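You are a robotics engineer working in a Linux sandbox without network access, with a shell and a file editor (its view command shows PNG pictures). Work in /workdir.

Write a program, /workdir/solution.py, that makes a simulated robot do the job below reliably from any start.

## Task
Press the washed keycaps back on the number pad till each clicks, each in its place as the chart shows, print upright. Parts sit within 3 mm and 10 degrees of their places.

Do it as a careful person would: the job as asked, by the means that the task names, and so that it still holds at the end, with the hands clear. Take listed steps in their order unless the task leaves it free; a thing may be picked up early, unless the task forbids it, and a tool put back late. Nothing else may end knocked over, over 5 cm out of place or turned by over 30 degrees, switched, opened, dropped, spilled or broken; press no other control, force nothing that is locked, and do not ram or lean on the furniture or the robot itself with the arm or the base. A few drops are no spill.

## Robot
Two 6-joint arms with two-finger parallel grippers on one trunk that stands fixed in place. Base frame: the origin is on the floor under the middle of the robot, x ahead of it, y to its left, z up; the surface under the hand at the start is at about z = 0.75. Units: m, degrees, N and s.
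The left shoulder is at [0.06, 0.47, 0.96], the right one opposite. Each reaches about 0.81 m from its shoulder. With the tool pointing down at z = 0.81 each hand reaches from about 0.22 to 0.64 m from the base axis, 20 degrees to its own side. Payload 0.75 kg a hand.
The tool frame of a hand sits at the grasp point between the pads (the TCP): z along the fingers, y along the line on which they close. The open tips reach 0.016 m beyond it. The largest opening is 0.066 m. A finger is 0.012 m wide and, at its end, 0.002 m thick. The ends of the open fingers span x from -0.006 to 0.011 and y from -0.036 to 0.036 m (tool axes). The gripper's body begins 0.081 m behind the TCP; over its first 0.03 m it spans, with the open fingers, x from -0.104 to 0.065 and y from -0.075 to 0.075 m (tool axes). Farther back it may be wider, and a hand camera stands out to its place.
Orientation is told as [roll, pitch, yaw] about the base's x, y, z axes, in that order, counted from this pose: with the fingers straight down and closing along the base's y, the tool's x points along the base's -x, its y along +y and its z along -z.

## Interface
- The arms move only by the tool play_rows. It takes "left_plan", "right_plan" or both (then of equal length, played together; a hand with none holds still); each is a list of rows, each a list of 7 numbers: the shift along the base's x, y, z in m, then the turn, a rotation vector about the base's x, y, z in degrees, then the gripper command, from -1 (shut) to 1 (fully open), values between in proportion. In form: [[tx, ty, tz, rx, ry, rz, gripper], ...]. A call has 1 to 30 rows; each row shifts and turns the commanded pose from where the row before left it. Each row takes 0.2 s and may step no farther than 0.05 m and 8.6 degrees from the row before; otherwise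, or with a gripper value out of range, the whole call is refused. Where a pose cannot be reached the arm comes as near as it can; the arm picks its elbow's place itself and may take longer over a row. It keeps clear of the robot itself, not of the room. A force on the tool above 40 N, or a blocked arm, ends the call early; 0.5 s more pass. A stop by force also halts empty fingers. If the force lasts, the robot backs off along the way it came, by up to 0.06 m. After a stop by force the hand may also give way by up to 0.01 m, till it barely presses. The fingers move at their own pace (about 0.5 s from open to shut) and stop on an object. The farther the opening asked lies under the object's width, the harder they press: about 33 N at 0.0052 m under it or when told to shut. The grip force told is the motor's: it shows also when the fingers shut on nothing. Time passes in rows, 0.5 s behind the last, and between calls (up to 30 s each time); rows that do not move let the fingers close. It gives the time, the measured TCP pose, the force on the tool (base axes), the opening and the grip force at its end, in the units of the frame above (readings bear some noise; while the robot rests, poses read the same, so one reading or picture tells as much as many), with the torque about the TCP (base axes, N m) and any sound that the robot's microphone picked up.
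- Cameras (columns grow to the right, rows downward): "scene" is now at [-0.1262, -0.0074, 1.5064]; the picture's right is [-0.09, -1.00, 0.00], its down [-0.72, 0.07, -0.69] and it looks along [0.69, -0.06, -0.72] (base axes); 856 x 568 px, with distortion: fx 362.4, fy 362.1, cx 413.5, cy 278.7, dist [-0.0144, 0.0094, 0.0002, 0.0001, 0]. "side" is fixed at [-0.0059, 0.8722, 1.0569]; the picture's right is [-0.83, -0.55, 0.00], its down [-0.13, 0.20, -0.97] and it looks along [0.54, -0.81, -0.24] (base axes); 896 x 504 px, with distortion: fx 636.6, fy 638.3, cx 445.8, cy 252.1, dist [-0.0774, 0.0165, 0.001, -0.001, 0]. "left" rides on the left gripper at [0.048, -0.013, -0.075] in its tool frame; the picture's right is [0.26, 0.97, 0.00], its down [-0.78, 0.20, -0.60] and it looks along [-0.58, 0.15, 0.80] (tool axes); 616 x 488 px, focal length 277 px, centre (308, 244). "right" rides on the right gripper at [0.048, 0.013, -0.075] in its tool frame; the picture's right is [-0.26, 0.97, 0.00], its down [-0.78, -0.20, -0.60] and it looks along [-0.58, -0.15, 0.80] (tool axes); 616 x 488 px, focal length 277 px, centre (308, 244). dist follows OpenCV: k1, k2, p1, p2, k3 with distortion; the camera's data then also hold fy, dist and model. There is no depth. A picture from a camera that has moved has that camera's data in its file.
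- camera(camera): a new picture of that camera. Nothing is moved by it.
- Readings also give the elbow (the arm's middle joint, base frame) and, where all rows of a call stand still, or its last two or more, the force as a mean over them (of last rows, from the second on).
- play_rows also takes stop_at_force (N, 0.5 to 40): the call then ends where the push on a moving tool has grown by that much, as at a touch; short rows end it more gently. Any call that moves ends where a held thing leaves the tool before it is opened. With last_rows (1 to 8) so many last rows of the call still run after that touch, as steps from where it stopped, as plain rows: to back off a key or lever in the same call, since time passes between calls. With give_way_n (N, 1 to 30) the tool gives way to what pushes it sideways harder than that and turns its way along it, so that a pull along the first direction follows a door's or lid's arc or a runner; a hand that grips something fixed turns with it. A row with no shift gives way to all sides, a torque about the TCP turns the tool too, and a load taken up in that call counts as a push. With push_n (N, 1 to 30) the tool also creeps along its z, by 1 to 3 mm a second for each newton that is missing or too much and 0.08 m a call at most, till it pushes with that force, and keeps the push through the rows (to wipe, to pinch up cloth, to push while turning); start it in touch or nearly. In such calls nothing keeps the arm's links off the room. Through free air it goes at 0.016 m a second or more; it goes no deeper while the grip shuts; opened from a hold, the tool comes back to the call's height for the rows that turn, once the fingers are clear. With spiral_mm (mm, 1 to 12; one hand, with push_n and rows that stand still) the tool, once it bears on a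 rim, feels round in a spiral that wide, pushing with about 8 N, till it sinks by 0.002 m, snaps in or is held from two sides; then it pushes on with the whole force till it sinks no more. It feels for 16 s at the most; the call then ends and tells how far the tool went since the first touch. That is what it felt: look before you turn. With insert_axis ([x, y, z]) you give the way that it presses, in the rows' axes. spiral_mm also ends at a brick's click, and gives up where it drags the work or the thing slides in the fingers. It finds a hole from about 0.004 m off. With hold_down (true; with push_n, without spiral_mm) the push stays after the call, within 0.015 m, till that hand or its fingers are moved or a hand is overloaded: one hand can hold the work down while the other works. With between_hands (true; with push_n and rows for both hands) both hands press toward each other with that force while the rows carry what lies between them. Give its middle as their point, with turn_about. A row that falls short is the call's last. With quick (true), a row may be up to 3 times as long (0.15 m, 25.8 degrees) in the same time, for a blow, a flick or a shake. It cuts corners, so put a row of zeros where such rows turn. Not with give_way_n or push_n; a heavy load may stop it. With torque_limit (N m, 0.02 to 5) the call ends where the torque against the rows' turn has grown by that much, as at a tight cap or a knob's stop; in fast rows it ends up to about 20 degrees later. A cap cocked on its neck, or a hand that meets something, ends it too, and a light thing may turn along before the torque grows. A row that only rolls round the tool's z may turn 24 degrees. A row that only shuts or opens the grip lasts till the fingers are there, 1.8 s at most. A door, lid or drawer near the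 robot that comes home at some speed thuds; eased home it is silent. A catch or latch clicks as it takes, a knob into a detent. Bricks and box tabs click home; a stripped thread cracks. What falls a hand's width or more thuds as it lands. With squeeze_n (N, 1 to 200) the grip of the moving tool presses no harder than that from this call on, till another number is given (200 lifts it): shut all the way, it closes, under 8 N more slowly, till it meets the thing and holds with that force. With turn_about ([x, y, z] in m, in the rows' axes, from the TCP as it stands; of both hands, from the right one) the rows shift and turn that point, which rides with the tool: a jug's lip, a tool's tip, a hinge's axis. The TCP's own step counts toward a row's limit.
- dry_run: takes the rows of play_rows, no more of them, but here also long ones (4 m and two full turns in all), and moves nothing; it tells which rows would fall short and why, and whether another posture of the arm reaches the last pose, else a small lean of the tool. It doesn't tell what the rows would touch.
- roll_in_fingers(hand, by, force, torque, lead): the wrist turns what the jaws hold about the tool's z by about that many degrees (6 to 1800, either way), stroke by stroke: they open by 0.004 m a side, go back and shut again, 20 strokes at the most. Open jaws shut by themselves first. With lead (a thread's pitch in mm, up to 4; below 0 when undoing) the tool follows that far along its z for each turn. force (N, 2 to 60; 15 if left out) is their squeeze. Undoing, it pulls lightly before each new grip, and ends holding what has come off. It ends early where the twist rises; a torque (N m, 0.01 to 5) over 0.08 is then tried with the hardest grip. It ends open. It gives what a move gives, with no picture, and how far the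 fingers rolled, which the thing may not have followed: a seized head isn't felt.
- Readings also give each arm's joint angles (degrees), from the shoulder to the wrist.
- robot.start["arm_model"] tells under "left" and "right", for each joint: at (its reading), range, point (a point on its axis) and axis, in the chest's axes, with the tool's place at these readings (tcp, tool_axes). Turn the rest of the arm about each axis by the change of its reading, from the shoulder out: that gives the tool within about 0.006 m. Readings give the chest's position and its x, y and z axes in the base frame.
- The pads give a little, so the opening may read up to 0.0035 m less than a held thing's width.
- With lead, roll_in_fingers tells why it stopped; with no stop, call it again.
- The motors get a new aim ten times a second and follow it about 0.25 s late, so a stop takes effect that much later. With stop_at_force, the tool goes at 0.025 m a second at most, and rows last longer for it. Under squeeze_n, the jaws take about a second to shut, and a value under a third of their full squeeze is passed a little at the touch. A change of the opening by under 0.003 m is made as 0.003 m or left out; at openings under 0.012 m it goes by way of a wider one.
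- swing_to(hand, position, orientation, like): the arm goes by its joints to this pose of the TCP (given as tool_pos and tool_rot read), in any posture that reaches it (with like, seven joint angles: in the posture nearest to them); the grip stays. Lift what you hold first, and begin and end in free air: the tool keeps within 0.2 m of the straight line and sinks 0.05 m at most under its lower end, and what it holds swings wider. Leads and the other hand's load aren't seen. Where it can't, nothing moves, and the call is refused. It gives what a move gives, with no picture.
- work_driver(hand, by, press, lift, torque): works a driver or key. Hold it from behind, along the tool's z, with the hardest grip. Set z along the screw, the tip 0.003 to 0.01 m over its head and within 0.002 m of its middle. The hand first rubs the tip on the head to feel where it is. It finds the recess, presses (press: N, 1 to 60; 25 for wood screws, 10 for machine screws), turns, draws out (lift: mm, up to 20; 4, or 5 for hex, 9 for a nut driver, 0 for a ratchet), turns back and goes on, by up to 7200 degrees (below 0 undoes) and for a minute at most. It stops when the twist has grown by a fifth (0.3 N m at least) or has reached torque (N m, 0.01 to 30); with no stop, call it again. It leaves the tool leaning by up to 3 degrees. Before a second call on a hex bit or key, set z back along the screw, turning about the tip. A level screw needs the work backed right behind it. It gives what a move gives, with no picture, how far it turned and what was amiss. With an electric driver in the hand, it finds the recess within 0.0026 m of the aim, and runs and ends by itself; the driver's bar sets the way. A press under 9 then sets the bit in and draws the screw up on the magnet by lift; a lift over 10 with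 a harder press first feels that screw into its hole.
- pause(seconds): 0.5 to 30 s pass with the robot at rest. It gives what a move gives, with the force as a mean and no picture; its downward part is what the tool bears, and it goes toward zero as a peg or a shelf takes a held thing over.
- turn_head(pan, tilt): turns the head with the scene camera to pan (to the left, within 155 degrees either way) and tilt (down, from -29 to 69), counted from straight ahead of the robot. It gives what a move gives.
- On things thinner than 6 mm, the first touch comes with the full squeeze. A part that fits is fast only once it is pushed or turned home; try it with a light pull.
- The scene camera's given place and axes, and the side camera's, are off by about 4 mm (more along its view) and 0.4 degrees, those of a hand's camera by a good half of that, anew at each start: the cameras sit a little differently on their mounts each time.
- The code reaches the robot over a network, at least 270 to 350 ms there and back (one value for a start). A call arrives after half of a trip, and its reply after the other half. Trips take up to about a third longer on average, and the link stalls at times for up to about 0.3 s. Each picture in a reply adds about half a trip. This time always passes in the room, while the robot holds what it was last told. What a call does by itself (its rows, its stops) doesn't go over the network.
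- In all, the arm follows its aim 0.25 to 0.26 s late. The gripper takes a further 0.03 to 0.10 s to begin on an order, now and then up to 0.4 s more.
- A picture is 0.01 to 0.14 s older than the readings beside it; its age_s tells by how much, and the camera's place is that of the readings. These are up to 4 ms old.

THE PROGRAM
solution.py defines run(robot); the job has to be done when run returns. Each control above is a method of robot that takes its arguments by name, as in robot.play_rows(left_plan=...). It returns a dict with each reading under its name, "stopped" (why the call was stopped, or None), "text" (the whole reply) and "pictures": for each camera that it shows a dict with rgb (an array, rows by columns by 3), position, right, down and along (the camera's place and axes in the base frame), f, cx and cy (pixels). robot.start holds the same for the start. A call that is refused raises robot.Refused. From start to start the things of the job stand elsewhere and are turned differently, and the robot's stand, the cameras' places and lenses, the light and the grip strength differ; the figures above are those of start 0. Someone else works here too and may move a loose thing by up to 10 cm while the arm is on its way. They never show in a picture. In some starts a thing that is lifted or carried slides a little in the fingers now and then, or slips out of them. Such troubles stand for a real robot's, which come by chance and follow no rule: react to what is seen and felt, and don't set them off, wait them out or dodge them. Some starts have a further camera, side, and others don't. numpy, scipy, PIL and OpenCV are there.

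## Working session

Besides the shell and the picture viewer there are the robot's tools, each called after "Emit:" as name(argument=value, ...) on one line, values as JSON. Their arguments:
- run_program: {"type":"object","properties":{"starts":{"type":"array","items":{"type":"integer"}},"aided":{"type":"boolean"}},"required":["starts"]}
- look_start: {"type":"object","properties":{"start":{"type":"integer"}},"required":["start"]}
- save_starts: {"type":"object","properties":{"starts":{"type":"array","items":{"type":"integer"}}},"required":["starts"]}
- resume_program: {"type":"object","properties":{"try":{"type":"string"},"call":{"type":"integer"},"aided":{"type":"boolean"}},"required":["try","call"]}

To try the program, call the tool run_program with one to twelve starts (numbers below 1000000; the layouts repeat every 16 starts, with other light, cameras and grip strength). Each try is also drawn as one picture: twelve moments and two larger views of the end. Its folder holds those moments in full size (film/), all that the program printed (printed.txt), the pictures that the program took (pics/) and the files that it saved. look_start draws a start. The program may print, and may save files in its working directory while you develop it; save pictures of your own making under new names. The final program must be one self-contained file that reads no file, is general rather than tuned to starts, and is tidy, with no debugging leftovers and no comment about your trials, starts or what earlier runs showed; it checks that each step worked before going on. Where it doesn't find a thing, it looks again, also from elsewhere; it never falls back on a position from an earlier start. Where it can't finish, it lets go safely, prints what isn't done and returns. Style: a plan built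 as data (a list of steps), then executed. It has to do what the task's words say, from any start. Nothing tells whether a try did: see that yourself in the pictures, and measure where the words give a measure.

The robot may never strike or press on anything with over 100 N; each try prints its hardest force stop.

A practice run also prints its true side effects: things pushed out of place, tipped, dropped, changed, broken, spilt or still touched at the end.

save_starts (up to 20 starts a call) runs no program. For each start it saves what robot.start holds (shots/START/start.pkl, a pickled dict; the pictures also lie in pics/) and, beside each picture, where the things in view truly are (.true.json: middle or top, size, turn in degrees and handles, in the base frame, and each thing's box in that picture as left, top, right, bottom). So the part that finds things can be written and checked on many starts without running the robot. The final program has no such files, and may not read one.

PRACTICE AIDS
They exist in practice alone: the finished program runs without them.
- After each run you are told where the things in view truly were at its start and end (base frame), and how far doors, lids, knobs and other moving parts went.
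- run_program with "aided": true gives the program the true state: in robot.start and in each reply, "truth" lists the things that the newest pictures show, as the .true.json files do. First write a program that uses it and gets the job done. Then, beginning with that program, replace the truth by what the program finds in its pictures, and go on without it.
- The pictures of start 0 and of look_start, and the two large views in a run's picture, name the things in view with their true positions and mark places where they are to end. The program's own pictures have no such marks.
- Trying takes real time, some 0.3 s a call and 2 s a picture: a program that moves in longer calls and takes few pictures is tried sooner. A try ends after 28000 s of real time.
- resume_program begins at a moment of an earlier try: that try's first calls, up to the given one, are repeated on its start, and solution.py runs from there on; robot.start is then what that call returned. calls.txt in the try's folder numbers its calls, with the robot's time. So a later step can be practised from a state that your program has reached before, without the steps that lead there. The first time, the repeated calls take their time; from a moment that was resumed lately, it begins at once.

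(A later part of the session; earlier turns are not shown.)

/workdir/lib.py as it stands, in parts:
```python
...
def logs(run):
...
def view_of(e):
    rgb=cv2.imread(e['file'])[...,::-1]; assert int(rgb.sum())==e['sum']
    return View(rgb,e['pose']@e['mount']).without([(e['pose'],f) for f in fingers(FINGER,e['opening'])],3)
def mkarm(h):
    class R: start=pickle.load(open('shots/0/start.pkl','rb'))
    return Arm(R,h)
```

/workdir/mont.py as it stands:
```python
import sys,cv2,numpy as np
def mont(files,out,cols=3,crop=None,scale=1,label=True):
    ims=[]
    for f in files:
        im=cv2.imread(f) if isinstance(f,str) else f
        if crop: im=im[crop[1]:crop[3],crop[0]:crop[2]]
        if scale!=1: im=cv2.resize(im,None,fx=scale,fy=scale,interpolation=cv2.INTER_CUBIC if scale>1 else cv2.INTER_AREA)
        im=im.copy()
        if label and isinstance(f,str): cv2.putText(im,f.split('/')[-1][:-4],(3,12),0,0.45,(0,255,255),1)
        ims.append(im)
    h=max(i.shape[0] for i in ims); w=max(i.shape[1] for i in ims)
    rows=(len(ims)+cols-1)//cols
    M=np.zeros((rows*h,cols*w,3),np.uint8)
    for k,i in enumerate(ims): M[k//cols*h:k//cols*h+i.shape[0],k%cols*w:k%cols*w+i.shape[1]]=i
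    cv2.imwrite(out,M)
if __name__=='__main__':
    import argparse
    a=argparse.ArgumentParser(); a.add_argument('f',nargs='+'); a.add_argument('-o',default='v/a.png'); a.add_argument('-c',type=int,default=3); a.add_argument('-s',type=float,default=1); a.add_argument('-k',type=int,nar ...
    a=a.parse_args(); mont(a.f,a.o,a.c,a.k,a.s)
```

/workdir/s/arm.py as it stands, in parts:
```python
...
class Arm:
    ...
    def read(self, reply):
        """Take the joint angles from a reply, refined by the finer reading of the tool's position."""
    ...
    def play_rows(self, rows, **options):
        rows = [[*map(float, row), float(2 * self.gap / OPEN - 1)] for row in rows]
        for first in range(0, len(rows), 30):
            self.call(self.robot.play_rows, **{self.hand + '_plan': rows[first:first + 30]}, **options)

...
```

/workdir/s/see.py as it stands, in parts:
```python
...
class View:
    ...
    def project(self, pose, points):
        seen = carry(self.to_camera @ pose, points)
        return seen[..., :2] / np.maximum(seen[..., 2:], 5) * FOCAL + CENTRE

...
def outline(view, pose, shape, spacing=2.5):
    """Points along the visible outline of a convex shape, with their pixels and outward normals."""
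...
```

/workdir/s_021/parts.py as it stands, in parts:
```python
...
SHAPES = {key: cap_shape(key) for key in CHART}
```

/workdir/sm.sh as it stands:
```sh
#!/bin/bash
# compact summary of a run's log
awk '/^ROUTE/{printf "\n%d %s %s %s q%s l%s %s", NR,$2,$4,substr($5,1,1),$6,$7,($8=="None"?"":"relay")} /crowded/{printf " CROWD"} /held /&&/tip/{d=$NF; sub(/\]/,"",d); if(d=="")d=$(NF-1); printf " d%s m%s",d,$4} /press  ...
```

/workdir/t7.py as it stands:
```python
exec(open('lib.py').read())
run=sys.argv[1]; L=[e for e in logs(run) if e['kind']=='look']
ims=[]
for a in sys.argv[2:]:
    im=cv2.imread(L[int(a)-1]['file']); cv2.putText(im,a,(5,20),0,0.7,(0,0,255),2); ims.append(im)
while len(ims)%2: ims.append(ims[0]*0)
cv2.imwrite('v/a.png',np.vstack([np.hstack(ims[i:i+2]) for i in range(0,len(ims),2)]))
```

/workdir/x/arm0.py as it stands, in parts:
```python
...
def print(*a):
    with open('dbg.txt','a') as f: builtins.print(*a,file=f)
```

```bash
cd /workdir && sed -n 604,670p runs/025_start0/dbg.txt | cut -c1-190; echo ======; sed -n 696,712p runs/025_start3/dbg.txt | cut -c1-190
```

```text
ROUTE eight cost 5.8 left 90 0 None t=1507
    crowded
    look 153 left t=1520
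      found eight match 0.95 share 0.85 sharp 1.9 [  -2.63    0.46 -149.59  286.91   15.32  761.1 ]
    look 154 left t=1524
      found eight match 0.96 share 0.96 sharp 2.6 [  -2.16    0.15 -149.53  288.43   14.7   761.7 ]
      grasp error [-0.3   0.58 -0.68] [0.65 0.05 0.69]
    look 155 left t=1534
      held eight match 0.93 share 1.00 [-0.24 -0.19 -0.16 -0.15 -2.02  0.66] opening 15.6 tip [ 0.09  0.4  -4.71]
    look 156 left t=1544
      track 0.93 [ 0.16  0.   -0.03]
      pad 12 of 12 score 0.92 miss 0.11 edge 1.00/74 [ 0.11 -0.33  0.14 -0.14 -2.11 -0.11]
    look 157 left t=1548
      track 0.92 [ 0.1   0.01 -0.03]
      pad 9 of 9 score 0.91 miss 0.20 edge 1.00/85 [-0.2  -0.22 -0.02  1.02  0.41 -0.05]
    over [-2.41 -0.06  7.04] [ 0.06  0.2  -0.07]
      steer [-0.32 -0.35 -0.64]
    look 158 left t=1553
      track 0.92 [ 0.06  0.01 -0.04]
      pad 8 of 9 score 0.91 miss 0.16 edge 1.00/85 [ 0.07 -0.06 -0.01 -0.07  0.03  0.15]
    over [-0.13 -0.44  1.19] [-0.07 -0.32 -0.17]
    contact [0.58 0.22 1.05] [4.4, -2.7, 2.6] 15.299999999999999
      press 22 [6.6, -5.7, 19.1] opening 15.6 click
    look 159 left t=1579
TROUBLE the pad is not where it was
    look 160 left t=1593
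    look 161 left t=1608
      pad 1 of 10 score 0.73 miss 0.00 edge 1.00/15 [ 0.    0.   -0.    0.08 -0.14  0.05]
    look 162 left t=1622
    look 163 left t=1638
      pad 1 of 11 score 0.80 miss 0.00 edge 1.00/19 [ 0.   -0.    0.02 -0.17 -0.04  0.02]
      pad 1 of 8 score 0.75 miss 0.00 edge 0.67/27 [ 0.01 -0.   -0.02 -0.06 -0.59  0.17]
      pad 1 of 11 score 0.73 miss 0.00 edge 0.56/39 [-0.    0.   -0.01 -0.12 -0.05  0.02]
    look 164 left t=1656
      pad 2 of 12 score 0.72 miss 0.03 edge 1.00/18 [ 1.16  0.51 -0.86 10.94 -4.77 10.03]
    look 165 left t=1670
      pad 1 of 11 score 0.82 miss 0.00 edge 1.00/15 [ 0.    0.    0.01 -0.09 -0.16  0.05]
      pad 1 of 8 score 0.76 miss 0.00 edge 0.68/22 [ 0.   -0.    0.   -0.08 -0.05  0.02]
      pad 1 of 8 score 0.75 miss 0.00 edge 0.76/33 [-0.02 -0.02  0.09  4.   -1.9   0.89]
      pad 1 of 12 score 0.71 miss 0.00 edge 0.86/42 [-0.    0.    0.01 -0.11 -0.25  0.07]
      pad 1 of 10 score 0.76 miss 0.00 edge 0.50/34 [-0.01  0.01  0.05 -0.1  -0.51  0.16]
    look 166 left t=1685
      pad 1 of 11 score 0.80 miss 0.00 edge 1.00/15 [ 0.   -0.    0.01 -0.09 -0.08  0.02]
      pad 1 of 8 score 0.74 miss 0.00 edge 0.73/30 [-0.    0.    0.01 -0.06  0.17 -0.05]
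      pad 1 of 11 score 0.71 miss 0.00 edge 0.85/41 [-0.01  0.01  0.06 -0.09 -0.57  0.15]
      pad 1 of 8 score 0.71 miss 0.00 edge 0.86/35 [-0.   -0.    0.   -0.15  0.1  -0.03]
      pad 1 of 10 score 0.73 miss 0.00 edge 0.70/30 [ 0.01 -0.01 -0.06 -0.07  0.43 -0.13]
    look 167 left t=1697
      pad 1 of 11 score 0.80 miss 0.00 edge 1.00/17 [ 0.   -0.    0.01 -0.08 -0.04  0.01]
      pad 1 of 12 score 0.74 miss 0.00 edge 0.42/69 [ 0.    0.   -0.01 -0.01  0.17  0.06]
      pad 1 of 8 score 0.76 miss 0.00 edge 0.75/24 [ 0.01 -0.   -0.03 -0.03 -0.85  0.26]
      pad 1 of 8 score 0.72 miss 0.00 edge 0.89/37 [-0.    0.    0.02 -0.11  0.37 -0.11]
      pad 1 of 12 score 0.73 miss 0.00 edge 0.60/35 [-0.01  0.01  0.07 -0.09 -0.68  0.2 ]
      NOTE ['heard: pop, pop', 'stops so far: 1, the hardest at 40 N', 'stopped in row 4 (left hand): the force on the tool passed its limit at 40 N (the readings are from after the stop); t
TROUBLE the left arm was stopped in row 4 (left hand): the force on the tool passed its limit at 40 N (the readings are from after the stop); the commanded pose is now the measured one
      NOTE ['stops so far: 1, the hardest at 40 N'] 66.0 [459.62  40.72 916.55]
      NOTE ['stops so far: 1, the hardest at 40 N'] 66.0 [457.24  42.6  927.75]
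    look 168 left t=1713
      NOTE ['heard: thud', 'stops so far: 1, the hardest at 40 N'] 66.0 [457.91 133.97 855.89]
    look 169 left t=1717
      pad 8 of 8 score 0.93 miss 0.24 edge 1.00/72 [ 0.   -1.08  0.   -0.62 -0.69  1.46]
      pad 8 of 8 score 0.93 miss 0.24 edge 1.00/72 [ 0.4  -0.45 -0.03 -0.33 -0.54  1.2 ]
      pad 8 of 8 score 0.92 miss 0.25 edge 1.00/72 [-1.42 -1.37 -1.57  1.28 -1.08  0.57]
      pad 1 of 12 score 0.77 miss 0.00 edge 0.35/43 [-0.   -0.    0.   -0.03  0.01 -0.  ]
      pad 1 of 13 score 0.73 miss 0.00 edge 0.37/82 [ 0.   -0.    0.   -0.03 -0.04 -0.  ]
      pad 1 of 13 score 0.74 miss 0.00 edge 0.07/46 [ 0.    0.    0.   -0.1   0.13  0.04]
PAD [  -1.78    0.55 -135.92  422.36   52.96  772.99]
======
      press 29 [7.2, -0.9, 20.5] opening 15.4 click
    look 174 left t=1821
      pad 11 of 11 score 0.94 miss 0.26 edge 1.00/89 [ 0.4   1.63 -0.76 -0.7   0.06 -0.71]
      pad 11 of 11 score 0.94 miss 0.27 edge 1.00/89 [ 0.28  2.68  0.23 -0.51 -0.22  0.94]
      pad 11 of 11 score 0.94 miss 0.27 edge 1.00/89 [-0.09  3.63 -2.15 -0.28  0.15  1.14]
      pad 11 of 11 score 0.94 miss 0.26 edge 1.00/89 [ 0.31  2.17  0.1  -0.77  0.08 -1.95]
ROUTE two cost 6.3 left 0 0 None t=1823
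    crowded
    look 175 left t=1842
TROUBLE the two cap is not where it was
    look 176 left t=1848
    look 177 left t=1859
    look 178 left t=1867
    look 179 left t=1876
    look 180 left t=1886
    look 181 left t=1894
    look 182 left t=1905
```

```bash
cd /workdir && for s in 4 5 6; do echo "== $s"; ./sm.sh 025_start$s | cut -c1-420; done
```

```text
== 4

49 four 7.4 r q90 l0 relay d-8.61 m0.97
63 four 0.7 l q270 l0 d-8.54 m0.93 p22*
89 six 7.4 r q90 l0 relay d-9.17 m0.96
102 six 0.9 l q270 l0 d-9.61 m0.96 p22*
127 lock 0.7 l q90 l0 d-8.76 m0.92 p22 p29*
155 star 3.1 l q180 l0 d-10.55 m0.91 p22*
196 dot 14.4 r q0 l25 relay d-7.32 m0.95
209 dot 0.9 l q270 l-5 d-11.51 m0.87 p22 p29*
249 five 1.5 l q180 l5 d-10.06 m0.95 p22*
283 slash 6.6 l q180 l20 !287:the slash cap is not where it was
289 slash 9.8 r q0 l15 relay !295:the slash cap is not where it was
301 slash 8.4 r q180 l-5 relay d-9.37 m0.94
313 slash 1.6 l q180 l5 d-8.92 m0.93 RETRY d-9.99 m0.94 RETRY d-10.82 m0.82 p22*
367 minus 11.6 l q0 l-30 d-7.93 m0.84 !388:the pad is not where it was
406 minus 5.3 l q0 l-20 d-7.86 m0.84 p22*
453 zero 7.7 r q180 l0 relay d-8.76 m0.96
465 zero 1.2 l q180 l5 !468:the zero cap is not where it was
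473 zero 1.2 l q180 l5 d-7.89 m0.95 p22*
520 seven 7.3 r q180 l0 relay d-10.64 m0.94
532 seven 0.9 l q90 l0 d-9.46 m0.95 p22*
562 nine 1.3 l q90 l5 d-9.2 m0.94 p22*
591 one 8.4 r q270 l10 relay d-9.97 m0.97
607 one 0.6 l q270 l0 d-10.97 m0.96 p22*
645 three 0.8 l q270 l0 d-8.97 m0.94 p22*
674 enter 5.6 l q0 l-20 d-6.73 m0.73 p22 p29*
708 eight 6.4 l q270 l0 CROWD !711:the eight cap is not where it was
727 eight 12.5 r q180 l0 relay d-9.66 m0.95
743 eight 5.9 l q90 l0 CROWD !751:the left arm was stopped in row 1 (left hand): the held thing left the
753 eight 5.9 l q90 l5 CROWD d-2.86 m0.96 p22 p29*
783 two 6.7 l q270 l0 CROWD !791:the left arm was stopped in row 1 (left hand): the held thing left the
793 two 6.7 l q270 l0 CROWD d-4.38 m0.93 p22*
822 plus 10.8 l q0 l-15 CROWD d-2.43 m0.90 p22 p29 d-4.74 m0.90 NOCLICK [-1.41 -0.46 2.79] RETRY p22 p29 d-4.35 m0.90 NOCLICK [-1.34 -0.39 2.21] TIP p22 p29 !891:the plus cap did not click
== 5

52 four 1.7 r q180 l10 d-7.6 m0.91 p22*
84 six 7.5 r q0 l0 relay d-9.36 m0.93
97 six 1.0 l q270 l-5 !102:the six cap is not where it was
107 six 1.5 l q0 l10 !116:the left arm was stopped in row 5 (left hand): the held thing left the !176:the six cap is not to be found
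178 lock 0.8 l q180 l0 d-8.85 m0.95 p22*
204 star 1.1 l q0 l5 d-8.31 m0.92 p22*
235 dot 6.7 r q180 l25 d-8. m0.88 p22*
263 five 2.0 l q0 l10 d-7.51 m0.96 p22 p29*
289 slash 2.1 r q180 l10 d-8.32 m0.86 p22*
318 minus 4.8 r q0 l-20 d-7.12 m0.86 p22*
353 zero 2.5 r q180 l15 d-9.09 m0.92 p22 p29 d-12.39 m0.93 NOCLICK [ 0. -0.03 2.99] RETRY p22*
404 seven 1.7 r q90 l10 d-8.38 m0.91 p22*
433 nine 1.3 l q90 l0 d-8.98 m0.95 { NOTE ['heard: thud'] 15.5 [426.76 33.91 825.12]} d-4.53 m0.94 p22*
467 one 6.7 r q180 l10 CROWD d-3.26 m0.91 p22*
502 three 2.4 l q270 l-10 d-8.36 m0.94 d-2.52 m0.94 !523:the left arm was stopped in row 5 (left hand): the held thing left the
528 three 2.2 l q270 l-10 d-7.87 m0.94 p22*
555 enter 1.9 l q0 l10 !561:the enter cap is not where it was
568 enter 1.9 l q0 l10 d-9.27 m0.90 p22*
595 eight 7.2 r q180 l10 CROWD d-4.06 m0.94 p22*
648 two 8.2 l q0 l15 CROWD d-1.99 m0.94 !664:the two cap cannot be brought there in this grip
669 two 13.0 l q0 l0 relay d-8.72 m0.92
681 two 6.5 r q180 l10 CROWD d-5.42 m0.86 p22 p29*
712 plus 7.3 l q0 l15 CROWD !715:the right arm was stopped in row 5 (right hand): the force on the tool
719 plus 7.3 l q0 l15 CROWD d-6.94 m0.94 d-4.82 m0.91 !744:the pad is not where it was
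== 6

49 four 7.2 r q180 l0 relay !59:the four cap is not where it was
61 four 7.2 r q180 l0 relay d-9.01 m0.95
75 four 0.7 l q180 l0 d-8.4 m0.91 p22*
102 six 7.2 r q0 l0 relay d-8.62 m0.96
115 six 0.7 l q270 l0 d-8.7 m0.92 p22*
144 lock 0.6 l q180 l0 d-9. m0.84 p22*
178 star 1.5 l q0 l5 d-10.14 m0.84 p22*
206 dot 9.4 r q270 l10 relay d-9.42 m0.92
219 dot 1.4 l q270 l-10 d-9.66 m0.78 p22 p29*
253 five 0.8 l q180 l0 d-9.14 m0.92 p22*
283 slash 7.3 r q180 l0 relay d-10.23 m0.91
296 slash 0.8 l q180 l0 d-10.02 m0.84 RETRY d-11.64 m0.87 p22 p29 d-15.55 m0.90 NOCLICK [-1.21 -1.85 3.36] RETRY p22*
355 minus 7.0 r q90 l0 relay d-8.45 m0.91
368 minus 0.6 l q0 l0 d-9.7 m0.84 p22*
416 zero 13.7 r q90 l0 relay d-8.14 m0.97
429 zero 7.2 l q270 l-10 CROWD d-3.39 m0.93 p22 p29*
479 seven 7.8 r q90 l0 relay d-8.53 m0.95
492 seven 1.4 l q270 l0 d-9.52 m0.89 p22*
520 nine 1.4 l q270 l0 d-8.43 m0.89 p22*
546 one 9.1 r q180 l0 relay d-8.01 m0.95
562 one 1.1 l q270 l-5 d-12.15 m0.91 p22 p29*
593 three 1.0 l q270 l0 d-8.86 m0.88 p22*
655 enter 1.7 l q0 l5 d-8.92 m0.79 p22*
686 eight 5.8 l q180 l0 CROWD !698:the left arm was stopped in row 1 (left hand): the held thing left the
700 eight 5.8 l q180 l0 CROWD !703:the eight cap is not where it was
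707 eight 5.8 l q180 l0 CROWD !718:the fingers missed the eight cap
720 two 6.6 l q0 l5 CROWD d-9.64 m0.87 !758:the pad is not where it was
772 two 6.0 l q270 l-5 CROWD d-10.6 m0.87 RETRY d-11.33 m0.81 p22 p29 d-11.59 m0.85 NOCLICK [-0.16 0.13 6.43] RETRY p22 !831:the left arm was stopped in row 7 (left hand): the force on the tool p
847 two 5.8 l q270 l-5 CROWD d-10.61 m0.84 p22 p29 d-9.78 m0.87 NOCLICK [ 0.2 -0.72 4.4 ] RETRY RETRY d-11.48 m0.83 p22 p29 d-11.68 m0.86 NOCLICK [-0.15 -0.09 6.59] RETRY !934:the two cap did not find its stem
950 plus 5.9 l q0 l5 CROWD d-9.79 m0.85 p22 p29 d-8.64 m0.86 NOCLICK [ 0.26 -0.44 3.78] RETRY RETRY !1070:the pad is not where it was
```

```bash
cd /workdir && python - <<'E'
import re
s=open('t7.py').read()
open('t7.py','w').write('''exec(open('lib.py').read())
ims=[]; cache={}
for a in sys.argv[1:]:
    run,n=a.split(':'); run=glob.glob('runs/%s_start%s'%tuple(run.split('/')))[0][5:]
    if run not in cache: cache[run]=[e for e in logs(run) if e['kind']=='look']
    im=cv2.imread(cache[run][int(n)-1]['file'])
    if os.environ.get('Z'): im=cv2.resize(im[90:290,190:430],None,fx=1.75,fy=1.75,interpolation=cv2.INTER_CUBIC)
    else: im=cv2.resize(im,(420,333),interpolation=cv2.INTER_AREA)
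    cv2.putText(im,a,(5,20),0,0.6,(0,0,255),2); ims.append(im)
mont(ims,'v/a.png',3)
''')
E
python t7.py 025/0:159 025/0:160 025/3:174 025/3:175 025/5:$(sed -n 595,648p runs/025_start5/dbg.txt | grep look | tail -1 | awk '{print $2}') 025/5:$(sed -n 681,712p runs/025_start5/dbg.txt | grep look | tail -1 | awk '{print $2}'); sed -n 686,735p runs/025_start6/dbg.txt | cut -c1-170
```

```text
ROUTE eight cost 5.8 left 180 0 None t=1728
    crowded
    look 193 left t=1737
      found eight match 0.77 share 0.91 sharp 2.0 [  3.36  -5.52  63.73 489.1  118.94 781.99]
    look 194 left t=1741
      found eight match 0.73 share 0.94 sharp 2.6 [  2.86  -5.24  63.56 487.97 116.62 784.05]
      grasp error [-0.18 -0.56  4.38] [-0.14  0.11 -4.42]
      grasp error [ 0.04 -0.76  4.32] [-0.23  0.4  -4.36]
      grasp error [ 0.05 -0.87  4.43] [-0.31  0.46 -4.49]
      grasp error [ 0.29 -1.08  4.45] [-0.39  0.77 -4.5 ]
      grasp error [ 0.29 -1.03  4.45] [-0.35  0.75 -4.5 ]
      NOTE ['stopped in row 1 (left hand): the held thing left the tool; the commanded pose is now the measured one'] 0.0 [487.69 115.28 785.44]
TROUBLE the left arm was stopped in row 1 (left hand): the held thing left the tool; the commanded pose is now the measured one
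    look 195 left t=1766
ROUTE eight cost 5.8 left 180 0 None t=1766
    crowded
    look 196 left t=1769
TROUBLE the eight cap is not where it was
    look 197 left t=1772
    look 198 left t=1776
      found eight match 0.78 share 0.97 sharp 2.1 [  4.82  -2.39  64.65 488.49 118.24 783.58]
ROUTE eight cost 5.8 left 180 0 None t=1777
    crowded
    look 199 left t=1782
      found eight match 0.77 share 0.91 sharp 2.0 [  2.82  -5.69  64.17 489.54 118.12 782.64]
    look 200 left t=1786
      found eight match 0.74 share 0.92 sharp 2.6 [  2.37  -5.07  63.75 488.03 116.38 784.05]
      grasp error [0.81 1.14 4.22] [ 1.76  0.27 -4.08]
      grasp error [1.12 0.73 4.13] [ 1.53  0.73 -4.  ]
      grasp error [1.12 0.61 3.98] [ 1.4   0.78 -3.86]
      grasp error [1.3  0.45 3.91] [ 1.33  1.01 -3.8 ]
      grasp error [1.41 0.64 4.13] [ 1.57  1.03 -3.99]
TROUBLE the fingers missed the eight cap
    look 201 left t=1812
ROUTE two cost 6.6 left 0 5 None t=1812
    crowded
    look 202 left t=1817
      found two match 0.94 share 1.00 sharp 1.9 [  3.55   1.84 -68.82 450.41 524.3  768.49]
    look 203 left t=1820
      found two match 0.89 share 1.00 sharp 2.6 [  3.4    1.66 -68.83 449.55 521.38 768.59]
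      grasp error [-2.69 -0.01 -7.15] [-0.04 -2.73  7.14]
      grasp error [-1.8  -0.22 -6.38] [-0.46 -1.95  6.32]
      grasp error [-1.67 -0.49 -6.37] [-0.75 -1.93  6.27]
      grasp error [-2.5  -0.53 -6.37] [-0.49 -2.71  6.28]
      grasp error [-1.64 -0.79 -6.27] [-1.02 -2.    6.13]
    look 204 left t=1835
      held two match 0.87 share 0.98 [ 0.86  0.16  0.77  0.49 -2.58  0.26] opening 17.0 tip [-1.37  0.08 -9.64]
    look 205 left t=1845
      track 0.87 [-0.08  0.02  0.  ]
      pad 8 of 10 score 0.94 miss 0.17 edge 0.99/85 [ 0.9  -0.09 -0.13 -0.23  2.51  0.95]
```

View /workdir/v/a.png

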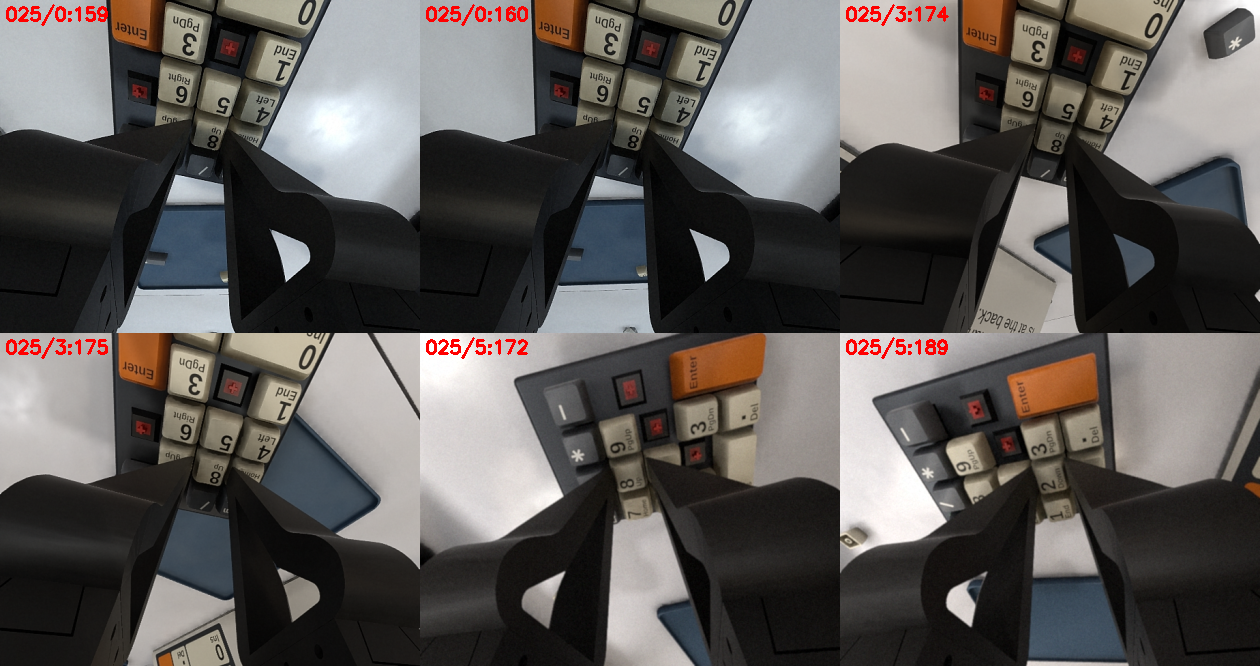

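```bash
cd /workdir && p(){ sed -n $2p runs/025_start$1/dbg.txt | cut -c1-150; echo -; }; p 4 283,300; p 4 465,472; p 4 708,712; p 5 97,118; p 5 555,567; p 6 49,60
```

```text
ROUTE slash cost 6.6 left 180 20 None t=677

    look 71 left t=688
      found slash match 0.90 share 0.95 sharp 1.6 [ -4.04  -0.57 -98.26 445.02 -32.59 732.74]
TROUBLE the slash cap is not where it was
    look 72 left t=690
ROUTE slash cost 9.8 right 0 15 [  0.     0.    90.   290.   -40.   762.36] t=690

    look 73 right t=701
      found slash match 0.91 share 0.91 sharp 1.5 [ -11.74   -0.14 -102.18  438.33  -17.83  732.03]
    look 74 right t=707
      found minus match 0.83 share 0.52 sharp 2.8 [-16.44  -1.15 -29.57 509.75 -38.69 746.84]
TROUBLE the slash cap is not where it was
    look 75 right t=718
    look 76 right t=726
      found seven match 0.98 share 1.00 sharp 2.4 [   0.83    1.9  -110.58  428.14  -77.6   767.29]
      found slash match 0.96 share 0.98 sharp 1.8 [   2.1     1.58 -127.03  486.05  -72.36  765.73]
      found minus match 0.95 share 1.00 sharp 1.5 [  3.1   -0.17 -30.74 502.61 -26.52 767.24]
-
ROUTE zero cost 1.2 left 180 5 None t=1050

    look 115 left t=1060
TROUBLE the zero cap is not where it was
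    look 116 left t=1064
    look 117 left t=1068
      found zero match 0.98 share 0.97 sharp 1.8 [   2.72   -5.78 -177.35  293.15   19.48  764.01]
      found eight match 0.74 share 0.51 sharp 1.6 [ -3.52  -1.6    1.76 310.02  13.54 758.72]
-
ROUTE eight cost 6.4 left 270 0 None t=1657
    crowded
    look 173 left t=1663
TROUBLE the eight cap is not where it was
    look 174 left t=1666
-
ROUTE six cost 1.0 left 270 -5 None t=193

    look 24 left t=205
      found six match 0.97 share 0.85 sharp 1.9 [  0.91  -1.97  29.44 294.89 -36.59 762.24]
    look 25 left t=211
TROUBLE the six cap is not where it was
    look 26 left t=217
    look 27 left t=220
    look 28 left t=225
      found six match 0.97 share 0.95 sharp 2.1 [  0.82  -2.39  27.68 269.92  32.43 761.91]
ROUTE six cost 1.5 left 0 10 None t=227

    look 29 left t=232
      found six match 0.96 share 0.98 sharp 1.8 [  0.75  -1.53  27.72 268.16  31.47 760.56]
      found zero match 0.76 share 0.54 sharp 1.9 [   3.51   -3.72 -153.29  252.22   28.25  763.9 ]
    look 30 left t=236
      found six match 0.97 share 0.97 sharp 2.6 [  0.2   -1.73  27.11 266.85  31.23 762.26]
      grasp error [-0.28  0.61 -0.59] [-0.12  0.67  0.58]
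      NOTE ['stopped in row 5 (left hand): the held thing left the tool; the commanded pose is now the measured one'] 0.0 [263.8   32.46 825.7 ]
TROUBLE the left arm was stopped in row 5 (left hand): the held thing left the tool; the commanded pose is now the measured one
    look 31 left t=249
    look 32 left t=254
-
ROUTE enter cost 1.9 left 0 10 None t=1421

    look 151 left t=1425
      found enter match 0.90 share 1.00 sharp 1.8 [  0.32  -0.04 -76.41 524.84 201.35 767.25]
    look 152 left t=1428
      found plus match 0.95 share 0.95 sharp 3.3 [   2.54    0.47 -106.18  525.08  260.6   768.15]
TROUBLE the enter cap is not where it was
    look 153 left t=1433
    look 154 left t=1436
      found plus match 0.94 share 0.90 sharp 2.4 [  -0.35    1.6  -105.63  526.45  262.3   764.8 ]
    look 155 left t=1440
      found enter match 0.92 share 1.00 sharp 2.1 [  1.34  -0.21 -76.59 521.87 202.41 765.68]
      found plus match 0.91 share 0.95 sharp 2.1 [   2.75   -8.61 -106.67  529.09  261.44  752.99]
-
ROUTE four cost 7.2 right 180 0 [  0.     0.   180.   290.    40.   762.36] t=83

    look 12 right t=93
      found four match 0.97 share 1.00 sharp 1.9 [  -1.53   -1.57  -83.67  496.26 -188.45  766.05]
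    look 13 right t=98
      found four match 0.97 share 1.00 sharp 3.1 [  -0.79   -1.7   -78.96  480.13 -213.34  767.62]
      found eight match 0.97 share 1.00 sharp 3.5 [  -1.06   -1.86  -73.85  562.98 -246.27  767.88]
      found seven match 0.95 share 1.00 sharp 2.8 [  -1.41   -1.45  -94.19  440.82 -194.83  767.12]
      found one match 0.96 share 0.95 sharp 2.4 [  -1.19   -1.4   -62.64  554.23 -183.6   765.67]
      found minus match 0.89 share 1.00 sharp 1.9 [   1.88   -0.21  -14.47  496.62 -124.32  762.97]
TROUBLE the four cap is not where it was
    look 14 right t=105
-
```

```bash
cd /workdir && for s in 0 1 3 4 6; do awk -v s=$s '/look /{n=$2} /held .*match 0\.[5-7]/{printf "%s:%s %s %s | ",s,n,$2,$4}' runs/025_start$s/dbg.txt; echo; done; cat > t5.py <<'E'
exec(open('lib.py').read()); ims=[]; cache={}
for a in sys.argv[1:]:
    run,want=a.split(':'); run='%s_start%s'%tuple(run.split('/')); n=0
    if run not in cache: cache[run]=logs(run)
    for e in cache[run]:
        if e['kind']=='look': n+=1; look=e
        if e['kind']=='held' and n==int(want):
            v=view_of(look); c=v.project(e['pose'],np.array([0,0,-4.])).astype(int); S=3; R=52
            im=cv2.resize(v.rgb.astype(np.uint8)[c[1]-R:c[1]+R,c[0]-R:c[0]+R,::-1],None,fx=S,fy=S,interpolation=cv2.INTER_CUBIC)
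            im=(255*(im/255.)**0.7).astype(np.uint8)
            pts,px,nn=outline(v,e['pose'],SHAPES[e['key']])
            for q in px: cv2.circle(im,tuple(np.round((q-c+R+.5)*S-.5).astype(int)),1,(0,255,0),-1)
            cv2.putText(im,a,(3,14),0,.5,(0,255,255)); ims.append(im)
mont(ims,'v/a.png',4)
E
```

```text
0:76 slash 0.79 | 0:88 minus 0.76 | 0:181 plus 0.61 | 0:187 plus 0.61 | 0:193 plus 0.60 | 
1:39 star 0.70 | 1:55 star 0.67 | 1:66 star 0.67 | 1:77 star 0.69 | 1:89 star 0.71 | 1:114 five 0.75 | 
3:47 star 0.55 | 3:52 star 0.79 | 3:53 star 0.55 | 3:59 star 0.59 | 3:98 minus 0.79 | 
4:167 enter 0.73 | 
6:58 dot 0.78 | 6:188 enter 0.79 | 
```

```bash
cd /workdir && python t5.py 025/0:76 025/0:88 025/0:181 025/1:39 025/1:55 025/1:66 025/3:47 025/3:52 025/3:98 025/4:167 025/6:58 025/1:114; sed -n 127,175p runs/025_start1/dbg.txt | cut -c1-150
```

```text
ROUTE star cost 4.0 left 0 -15 None t=240

    look 32 left t=247
      found star match 0.97 share 0.86 sharp 2.0 [   1.38    2.16 -101.28  506.04  407.11  763.98]
    look 33 left t=250
      found star match 0.94 share 0.96 sharp 2.6 [   1.28    1.29 -101.25  506.91  403.93  764.71]
      grasp error [ 0.75  0.47 -0.59] [0.73 0.65 0.43]
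    look 34 left t=260
      held star match 0.92 share 1.00 [-0.82  0.13  0.27  1.84  1.35  0.51] opening 16.8 tip [ 2.22 -0.04 -8.37]
    look 35 left t=267
      track 0.65 [ 0.04 -0.17 -0.01]
      pad 13 of 13 score 0.96 miss 0.10 edge 1.00/88 [-0.2  -0.03  0.34 -0.23  0.18  2.32]
    look 36 left t=272
      track 0.68 [ 0.01 -0.17 -0.01]
      pad 12 of 12 score 0.96 miss 0.09 edge 1.00/98 [-0.1  -0.17 -0.3  -0.25 -2.75 -0.8 ]
    over [ 1.55  4.28 10.43] [0.01 0.13 0.31]
      steer [-0.15  0.11 -0.89]
    look 37 left t=276
      track 0.88 [ 0.04 -0.17 -0.01]
      pad 13 of 13 score 0.95 miss 0.11 edge 0.99/103 [ 0.05  0.05 -0.01 -0.07 -0.48 -0.16]
    over [-0.13  0.5   1.25] [-0.83  0.78 -0.19]
    contact [ 0.95 -1.03  3.61] [-4.1, 4.9, -1.2] 16.8
      press 22 [0.4, 2.7, 17.9] opening 16.8 
      press 29 [4.9, -0.5, 23.3] opening 16.8 
    look 38 left t=292
      held star match 0.89 share 0.98 [ 7.31 -4.09 -0.07 -1.24 -1.24  1.89] opening 16.8 tip [  2.71  -0.13 -10.54]
      pad 12 of 12 score 0.95 miss 0.09 edge 0.99/109 [ 0.06  0.09 -0.12 -0.54  0.12 -0.56]
    NO CLICK at [-1.3  -2.41  3.81]
RETRY star
    look 39 left t=301
      track 0.60 [-0.03 -0.02 -0.  ]
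      held star match 0.70 share 1.00 [-0.43  0.94 -0.17  0.61  0.07 -0.8 ] opening 16.8 tip [ 2.26 -0.12 -9.71]
      pad 13 of 13 score 0.96 miss 0.11 edge 1.00/85 [-0.03  0.31  0.16 -0.24  3.25 -1.76]
    look 40 left t=306
      track 0.75 [ 0.08 -0.03 -0.  ]
      pad 11 of 11 score 0.96 miss 0.05 edge 0.99/91 [ 0.01 -0.24 -0.28 -0.38 -3.09  0.77]
    over [1.8  1.75 6.81] [-0.16  0.16  0.24]
      steer [ 1.07 -1.47  0.35]
      steer [ 2.35 -2.25  5.6 ]
      steer [ 3.27 -3.02  6.91]
    look 41 left t=316
      track 0.70 [ 0.06 -0.04  0.  ]
      pad 10 of 11 score 0.96 miss 0.08 edge 1.00/90 [-0.   -0.04  0.06  0.21  0.67 -0.11]
    over [ 3.99 -1.93  9.09] [-0.36  0.88 -0.23]
      steer [ 1.25 -1.55 -0.52]
      steer [ 2.44 -2.37  3.95]
      steer [ 1.92 -2.99  2.01]
    look 42 left t=324
      track 0.89 [ 0.07 -0.05  0.  ]
```

View /workdir/v/a.png

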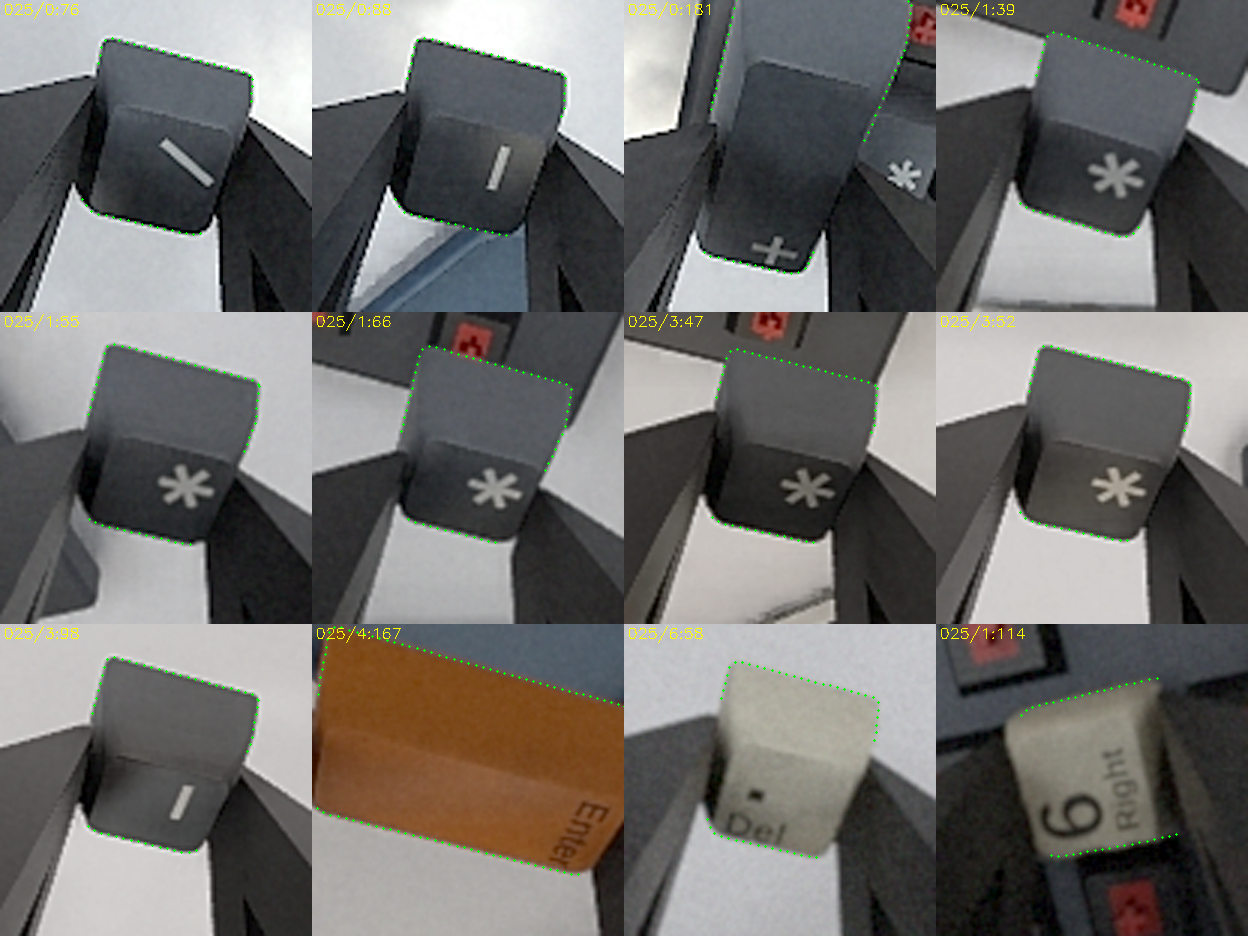

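```bash
cd /workdir && cat > a4.py <<'E'
exec(open('lib.py').read())
run='%s_start%s'%tuple(sys.argv[1].split('/')); a,b=int(sys.argv[2]),int(sys.argv[3]); n=0
for e in logs(run):
    if e['kind']=='look':
        n+=1
        if a<=n<=b: print('look',n)
    if e['kind']=='move' and a<=n<b:
        d=np.degrees; arm=mkarm(e['hand'])
        print('q',d(e['goal']).round(0).astype(int),'step',d(e['goal']-e['start']),'err',d(e['end']-e['goal']),'mid',d(e['middle'])[[1,3,4]],'n',e['count'],'F',e['force'])
E
python a4.py 025/1 36 44
```

```text
look 36
q [-50  57  48  11  63 -32] step [ 0.    0.8   0.   -1.14 -0.86  0.46] err [ 0.    0.22 -0.29 -0.06  0.26  0.24] mid [-1.59 -0.03 -0.15] n 2 F [1.7, -1.7, -1.3]
look 37
q [-50  58  48  11  63 -32] step [ 0.    0.48  0.    0.01 -0.48 -0.25] err [ 0.06 -0.06 -0.6  -0.22  0.47  0.05] mid [-1.64 -0.01 -0.2 ] n 1 F [-4.1, 4.9, -1.2]
q [-49  58  47   6  64 -32] step [0. 0. 0. 0. 0. 0.] err [ 0.   -0.23  0.57  0.   -0.61  0.  ] mid [-1.64 -0.01 -0.2 ] n 1 F [4.0, -4.3, -1.3]
look 38
q [-49  57  47   6  64 -32] step [ 0.   -0.99  0.   -0.04  0.82  0.1 ] err [ 0.   -0.37  0.04  0.04 -0.2  -0.1 ] mid [-1.64 -0.01 -0.2 ] n 2 F [-1.2, 1.2, -0.7]
q [-48  55  45   2  69 -27] step [ 1.48 -1.92 -2.86 -4.08  5.31  4.73] err [ 0.    0.21 -1.17  0.08  0.37 -0.03] mid [-1.64 -0.01 -0.2 ] n 1 F [-5.0, 6.8, -0.6]
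look 39
q [-48  56  50   3  62 -28] step [ 0.02  1.37  6.1   0.82 -7.39 -0.76] err [-0.06  0.61 -1.31 -0.13  0.69  0.06] mid [-1.63 -0.01 -0.2 ] n 3 F [-1.7, 1.4, -1.0]
look 40
q [-48  57  48   2  62 -27] step [ 0.    0.46  0.   -0.64 -0.14  0.43] err [ 0.03  0.36 -0.77 -0.15  0.26  0.17] mid [-1.64 -0.01 -0.2 ] n 1 F [-1.6, 2.5, -1.2]
q [-48  58  48   2  63 -27] step [ 0.    0.    0.    0.05  0.48 -0.09] err [ 0.03  0.04 -1.12 -0.04  0.62  0.09] mid [-1.69  0.02 -0.25] n 1 F [-6.3, 6.1, 0.4]
q [-48  58  46   2  64 -27] step [ 0.    0.49  0.   -0.07  0.46  0.01] err [-0.02  0.16 -1.6   0.17  0.82  0.09] mid [-1.7   0.03 -0.31] n 1 F [-5.2, 6.0, 0.2]
look 41
q [-48  59  45   2  66 -27] step [ 0.    0.61  0.    0.08  0.72 -0.17] err [ 0.01  0.55 -0.99 -0.08  0.31 -0.03] mid [-1.73 -0.01 -0.36] n 2 F [3.6, -2.5, -1.0]
q [-48  59  44   2  67 -27] step [ 0.   -0.08  0.    0.02  0.6   0.09] err [-0.01  0.1  -0.9   0.08  0.19 -0.09] mid [-1.79  0.01 -0.42] n 1 F [-2.6, 3.0, 0.1]
q [-48  60  43   2  67 -27] step [ 0.    0.33  0.   -0.07  0.62  0.12] err [-0.01  0.44 -1.21 -0.13  0.27 -0.12] mid [-1.79 -0.01 -0.46] n 1 F [-3.2, 3.7, -1.3]
look 42
q [-48  60  42   2  68 -27] step [0.   0.11 0.   0.08 0.77 0.08] err [-0.01  0.4  -1.5   0.22  0.42 -0.08] mid [-1.84  0.02 -0.51] n 1 F [-3.7, 4.5, -0.7]
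q [-48  61  40   2  70 -27] step [ 0.    0.33  0.   -0.21  0.88  0.12] err [ 0.    0.1  -0.36 -0.09 -0.26 -0.12] mid [-1.84 -0.03 -0.57] n 1 F [1.4, -1.8, -0.1]
q [-48  61  40   2  70 -27] step [0.   0.07 0.   0.08 0.57 0.14] err [-0.07 -0.11  0.27  0.22 -0.59 -0.24] mid [-1.87 -0.01 -0.52] n 1 F [4.6, -6.1, -1.5]
look 43
q [-48  61  40   2  70 -27] step [ 0.   -0.02  0.    0.07  0.58  0.11] err [ 0.01 -0.06  0.21 -0.07 -0.78 -0.11] mid [-1.86 -0.05 -0.46] n 1 F [4.9, -5.6, -1.9]
q [-48  61  40   2  70 -27] step [ 0.   -0.04  0.    0.04  0.6   0.12] err [-0.02 -0.04 -0.2   0.05 -0.31 -0.12] mid [-1.86 -0.04 -0.4 ] n 1 F [5.2, -7.3, -0.5]
q [-48  61  40   2  70 -27] step [0.   0.14 0.   0.01 0.49 0.09] err [-0.01  0.28 -0.98  0.08  0.51 -0.09] mid [-1.86 -0.05 -0.35] n 1 F [-2.9, 5.2, -2.0]
look 44
```

```bash
cd /workdir && grep camera runs/025_start1/calls.txt | sed -n 41,44p; cat > solution.py <<'E'
def run(robot):
    def show(t, r):
        print(t, r['time'], r['left_tool_pos'], r['left_joint angles'], r['left_contact_force'])
    show('start', robot.start)
    for i in range(6): show('pause', robot.pause(seconds=0.5))
    show('pause', robot.pause(seconds=4))
    for i in range(4): show('row', robot.play_rows(left_plan=[[0,0,0,0,0,0,-1]]))
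    show('up', robot.play_rows(left_plan=[[0,0,0.008,0,0,0,-1]]))
    for i in range(4): show('row', robot.play_rows(left_plan=[[0,0,0,0,0,0,-1]]))
E
```

```text
125 229.6 s camera
129 234.9 s camera
133 240.5 s camera
137 245.9 s camera
```

Emit:
resume_program(try="025_start1", call=127)

```text
start 1: the program ran to its end; ended at 255 s after 16 calls; force stops 0; side effects: pad star is still touched; picture: runs/026_start1/film.png
truly, at the start (base frame, m): number pad middle [0.455, -0.009, 0.758], turned -21.0 degrees; lock keycap middle [0.456, 0.274, 0.76], turned -100.0 degrees; slash keycap middle [0.412, -0.233, 0.76], turned -100.0 degrees; star keycap middle [0.509, 0.404, 0.76], turned -99.0 degrees; minus keycap middle [0.47, -0.242, 0.76], turned -29.0 degrees; seven keycap middle [0.399, -0.294, 0.76], turned -109.0 degrees; eight keycap middle [0.504, -0.375, 0.76], turned -89.0 degrees; nine keycap middle [0.392, 0.333, 0.76], turned 170.0 degrees; plus keycap middle [0.51, 0.333, 0.76], turned -102.0 degrees; four keycap middle [0.455, -0.303, 0.76], turned -99.0 degrees; five keycap middle [0.453, 0.405, 0.76], turned -94.0 degrees; six keycap middle [0.447, -0.365, 0.76], turned -8.0 degrees; one keycap middle [0.511, -0.312, 0.76], turned -77.0 degrees; two keycap middle [0.394, 0.4, 0.76], turned -66.0 degrees; three keycap middle [0.455, 0.338, 0.76], turned -175.0 degrees; enter keycap middle [0.513, 0.274, 0.76], turned -73.0 degrees
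truly, at the end (base frame, m): number pad middle [0.455, -0.01, 0.758], turned -20.0 degrees; lock keycap middle [0.44, 0.032, 0.778], turned -21.0 degrees; slash keycap middle [0.412, -0.233, 0.76], turned -100.0 degrees; star keycap middle [0.476, 0.017, 0.792], turned -21.0 degrees; minus keycap middle [0.47, -0.242, 0.76], turned -29.0 degrees; seven keycap middle [0.399, -0.294, 0.76], turned -109.0 degrees; eight keycap middle [0.504, -0.375, 0.76], turned -89.0 degrees; nine keycap middle [0.392, 0.333, 0.76], turned 170.0 degrees; plus keycap middle [0.51, 0.333, 0.76], turned -102.0 degrees; four keycap middle [0.426, -0.004, 0.778], turned -21.0 degrees; five keycap middle [0.453, 0.405, 0.76], turned -94.0 degrees; six keycap middle [0.462, -0.017, 0.778], turned -20.0 degrees; one keycap middle [0.511, -0.312, 0.76], turned -77.0 degrees; two keycap middle [0.394, 0.4, 0.76], turned -66.0 degrees; three keycap middle [0.455, 0.338, 0.76], turned -175.0 degrees; enter keycap middle [0.513, 0.274, 0.76], turned -73.0 degrees
start 233.0 [0.4802, 0.0163, 0.8012] [47.8, 57.8, 0.0, 46.4, -2.0, 63.7, 27.1] [-3.9, 5.4, 0.1]
pause 234.3 [0.4802, 0.0162, 0.8013] [47.8, 57.8, 0.0, 46.3, -2.0, 63.8, 27.1] [-4.8, 5.2, -0.5]
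pause 235.6 [0.4803, 0.0161, 0.8015] [47.8, 57.8, 0.0, 46.3, -2.0, 63.8, 27.1] [-4.8, 4.7, 0.0]
pause 236.9 [0.4804, 0.016, 0.8016] [47.8, 57.8, 0.0, 46.3, -2.0, 63.8, 27.1] [-3.8, 4.1, -0.5]
pause 238.2 [0.4804, 0.016, 0.8016] [47.8, 57.8, 0.0, 46.2, -2.0, 63.8, 27.1] [-2.9, 4.2, -0.3]
pause 239.5 [0.4805, 0.0159, 0.8017] [47.8, 57.8, 0.0, 46.2, -2.0, 63.8, 27.1] [-3.7, 3.7, -0.2]
pause 240.8 [0.4806, 0.0157, 0.802] [47.8, 57.8, 0.0, 46.2, -2.1, 63.8, 27.1] [-3.3, 3.4, -0.1]
pause 245.6 [0.4807, 0.0156, 0.8021] [47.8, 57.8, 0.0, 46.1, -2.1, 63.9, 27.1] [-2.2, 2.1, 0.1]
row 246.6 [0.4808, 0.0156, 0.8021] [47.8, 57.8, 0.0, 46.1, -2.1, 63.9, 27.1] [-2.7, 2.7, -0.6]
row 247.6 [0.4808, 0.0156, 0.8021] [47.8, 57.8, 0.0, 46.1, -2.1, 63.9, 27.1] [-2.6, 0.9, 0.5]
row 248.6 [0.4808, 0.0156, 0.8021] [47.8, 57.9, 0.0, 46.1, -2.1, 63.9, 27.1] [-1.2, 2.2, -0.1]
row 249.6 [0.4808, 0.0156, 0.8021] [47.8, 57.9, 0.0, 46.1, -2.1, 63.9, 27.1] [-2.1, 2.4, -0.4]
up 250.6 [0.4794, 0.0173, 0.8027] [47.8, 57.9, 0.0, 45.8, -2.1, 64.9, 27.1] [-0.8, 1.6, -1.0]
row 251.6 [0.4794, 0.0173, 0.8029] [47.8, 57.8, 0.0, 45.8, -2.1, 64.9, 27.1] [2.7, -3.5, -0.4]
row 252.6 [0.4795, 0.0172, 0.803] [47.8, 57.8, 0.0, 45.8, -2.1, 64.8, 27.1] [2.5, -3.3, -0.8]
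row 253.6 [0.4795, 0.0172, 0.8032] [47.8, 57.8, 0.0, 45.8, -2.1, 64.8, 27.1] [3.2, -3.1, -0.3]
row 254.6 [0.4796, 0.0173, 0.8033] [47.8, 57.8, 0.0, 45.8, -2.1, 64.8, 27.1] [2.4, -2.6, -1.4]
```

```bash
cd /workdir && cat > solution.py <<'E'
def run(robot):
    def show(t, r):
        print(t, r['left_tool_pos'], [r['left_joint angles'][i] for i in (1,3,5)], r['left_contact_force'][0])
    def go(d, z=0, n=1, wait=0): return robot.play_rows(left_plan=[[0.67*d/1000/n,-0.74*d/1000/n,z/1000/n,0,0,0,-1]]*n+[[0,0,0,0,0,0,-1]]*wait)
    show('start', robot.start)
    for i in range(7): show('in', go(-0.7))
    for i in range(7): show('out', go(0.7))
    show('in5', go(-5)); show('out5', go(5)); show('in5 slow', go(-5,n=5)); show('out5 slow', go(5,n=5))
    for z in 10,-10,10,-10: show(z, go(0,z))
E
```

```text
(no output)
```

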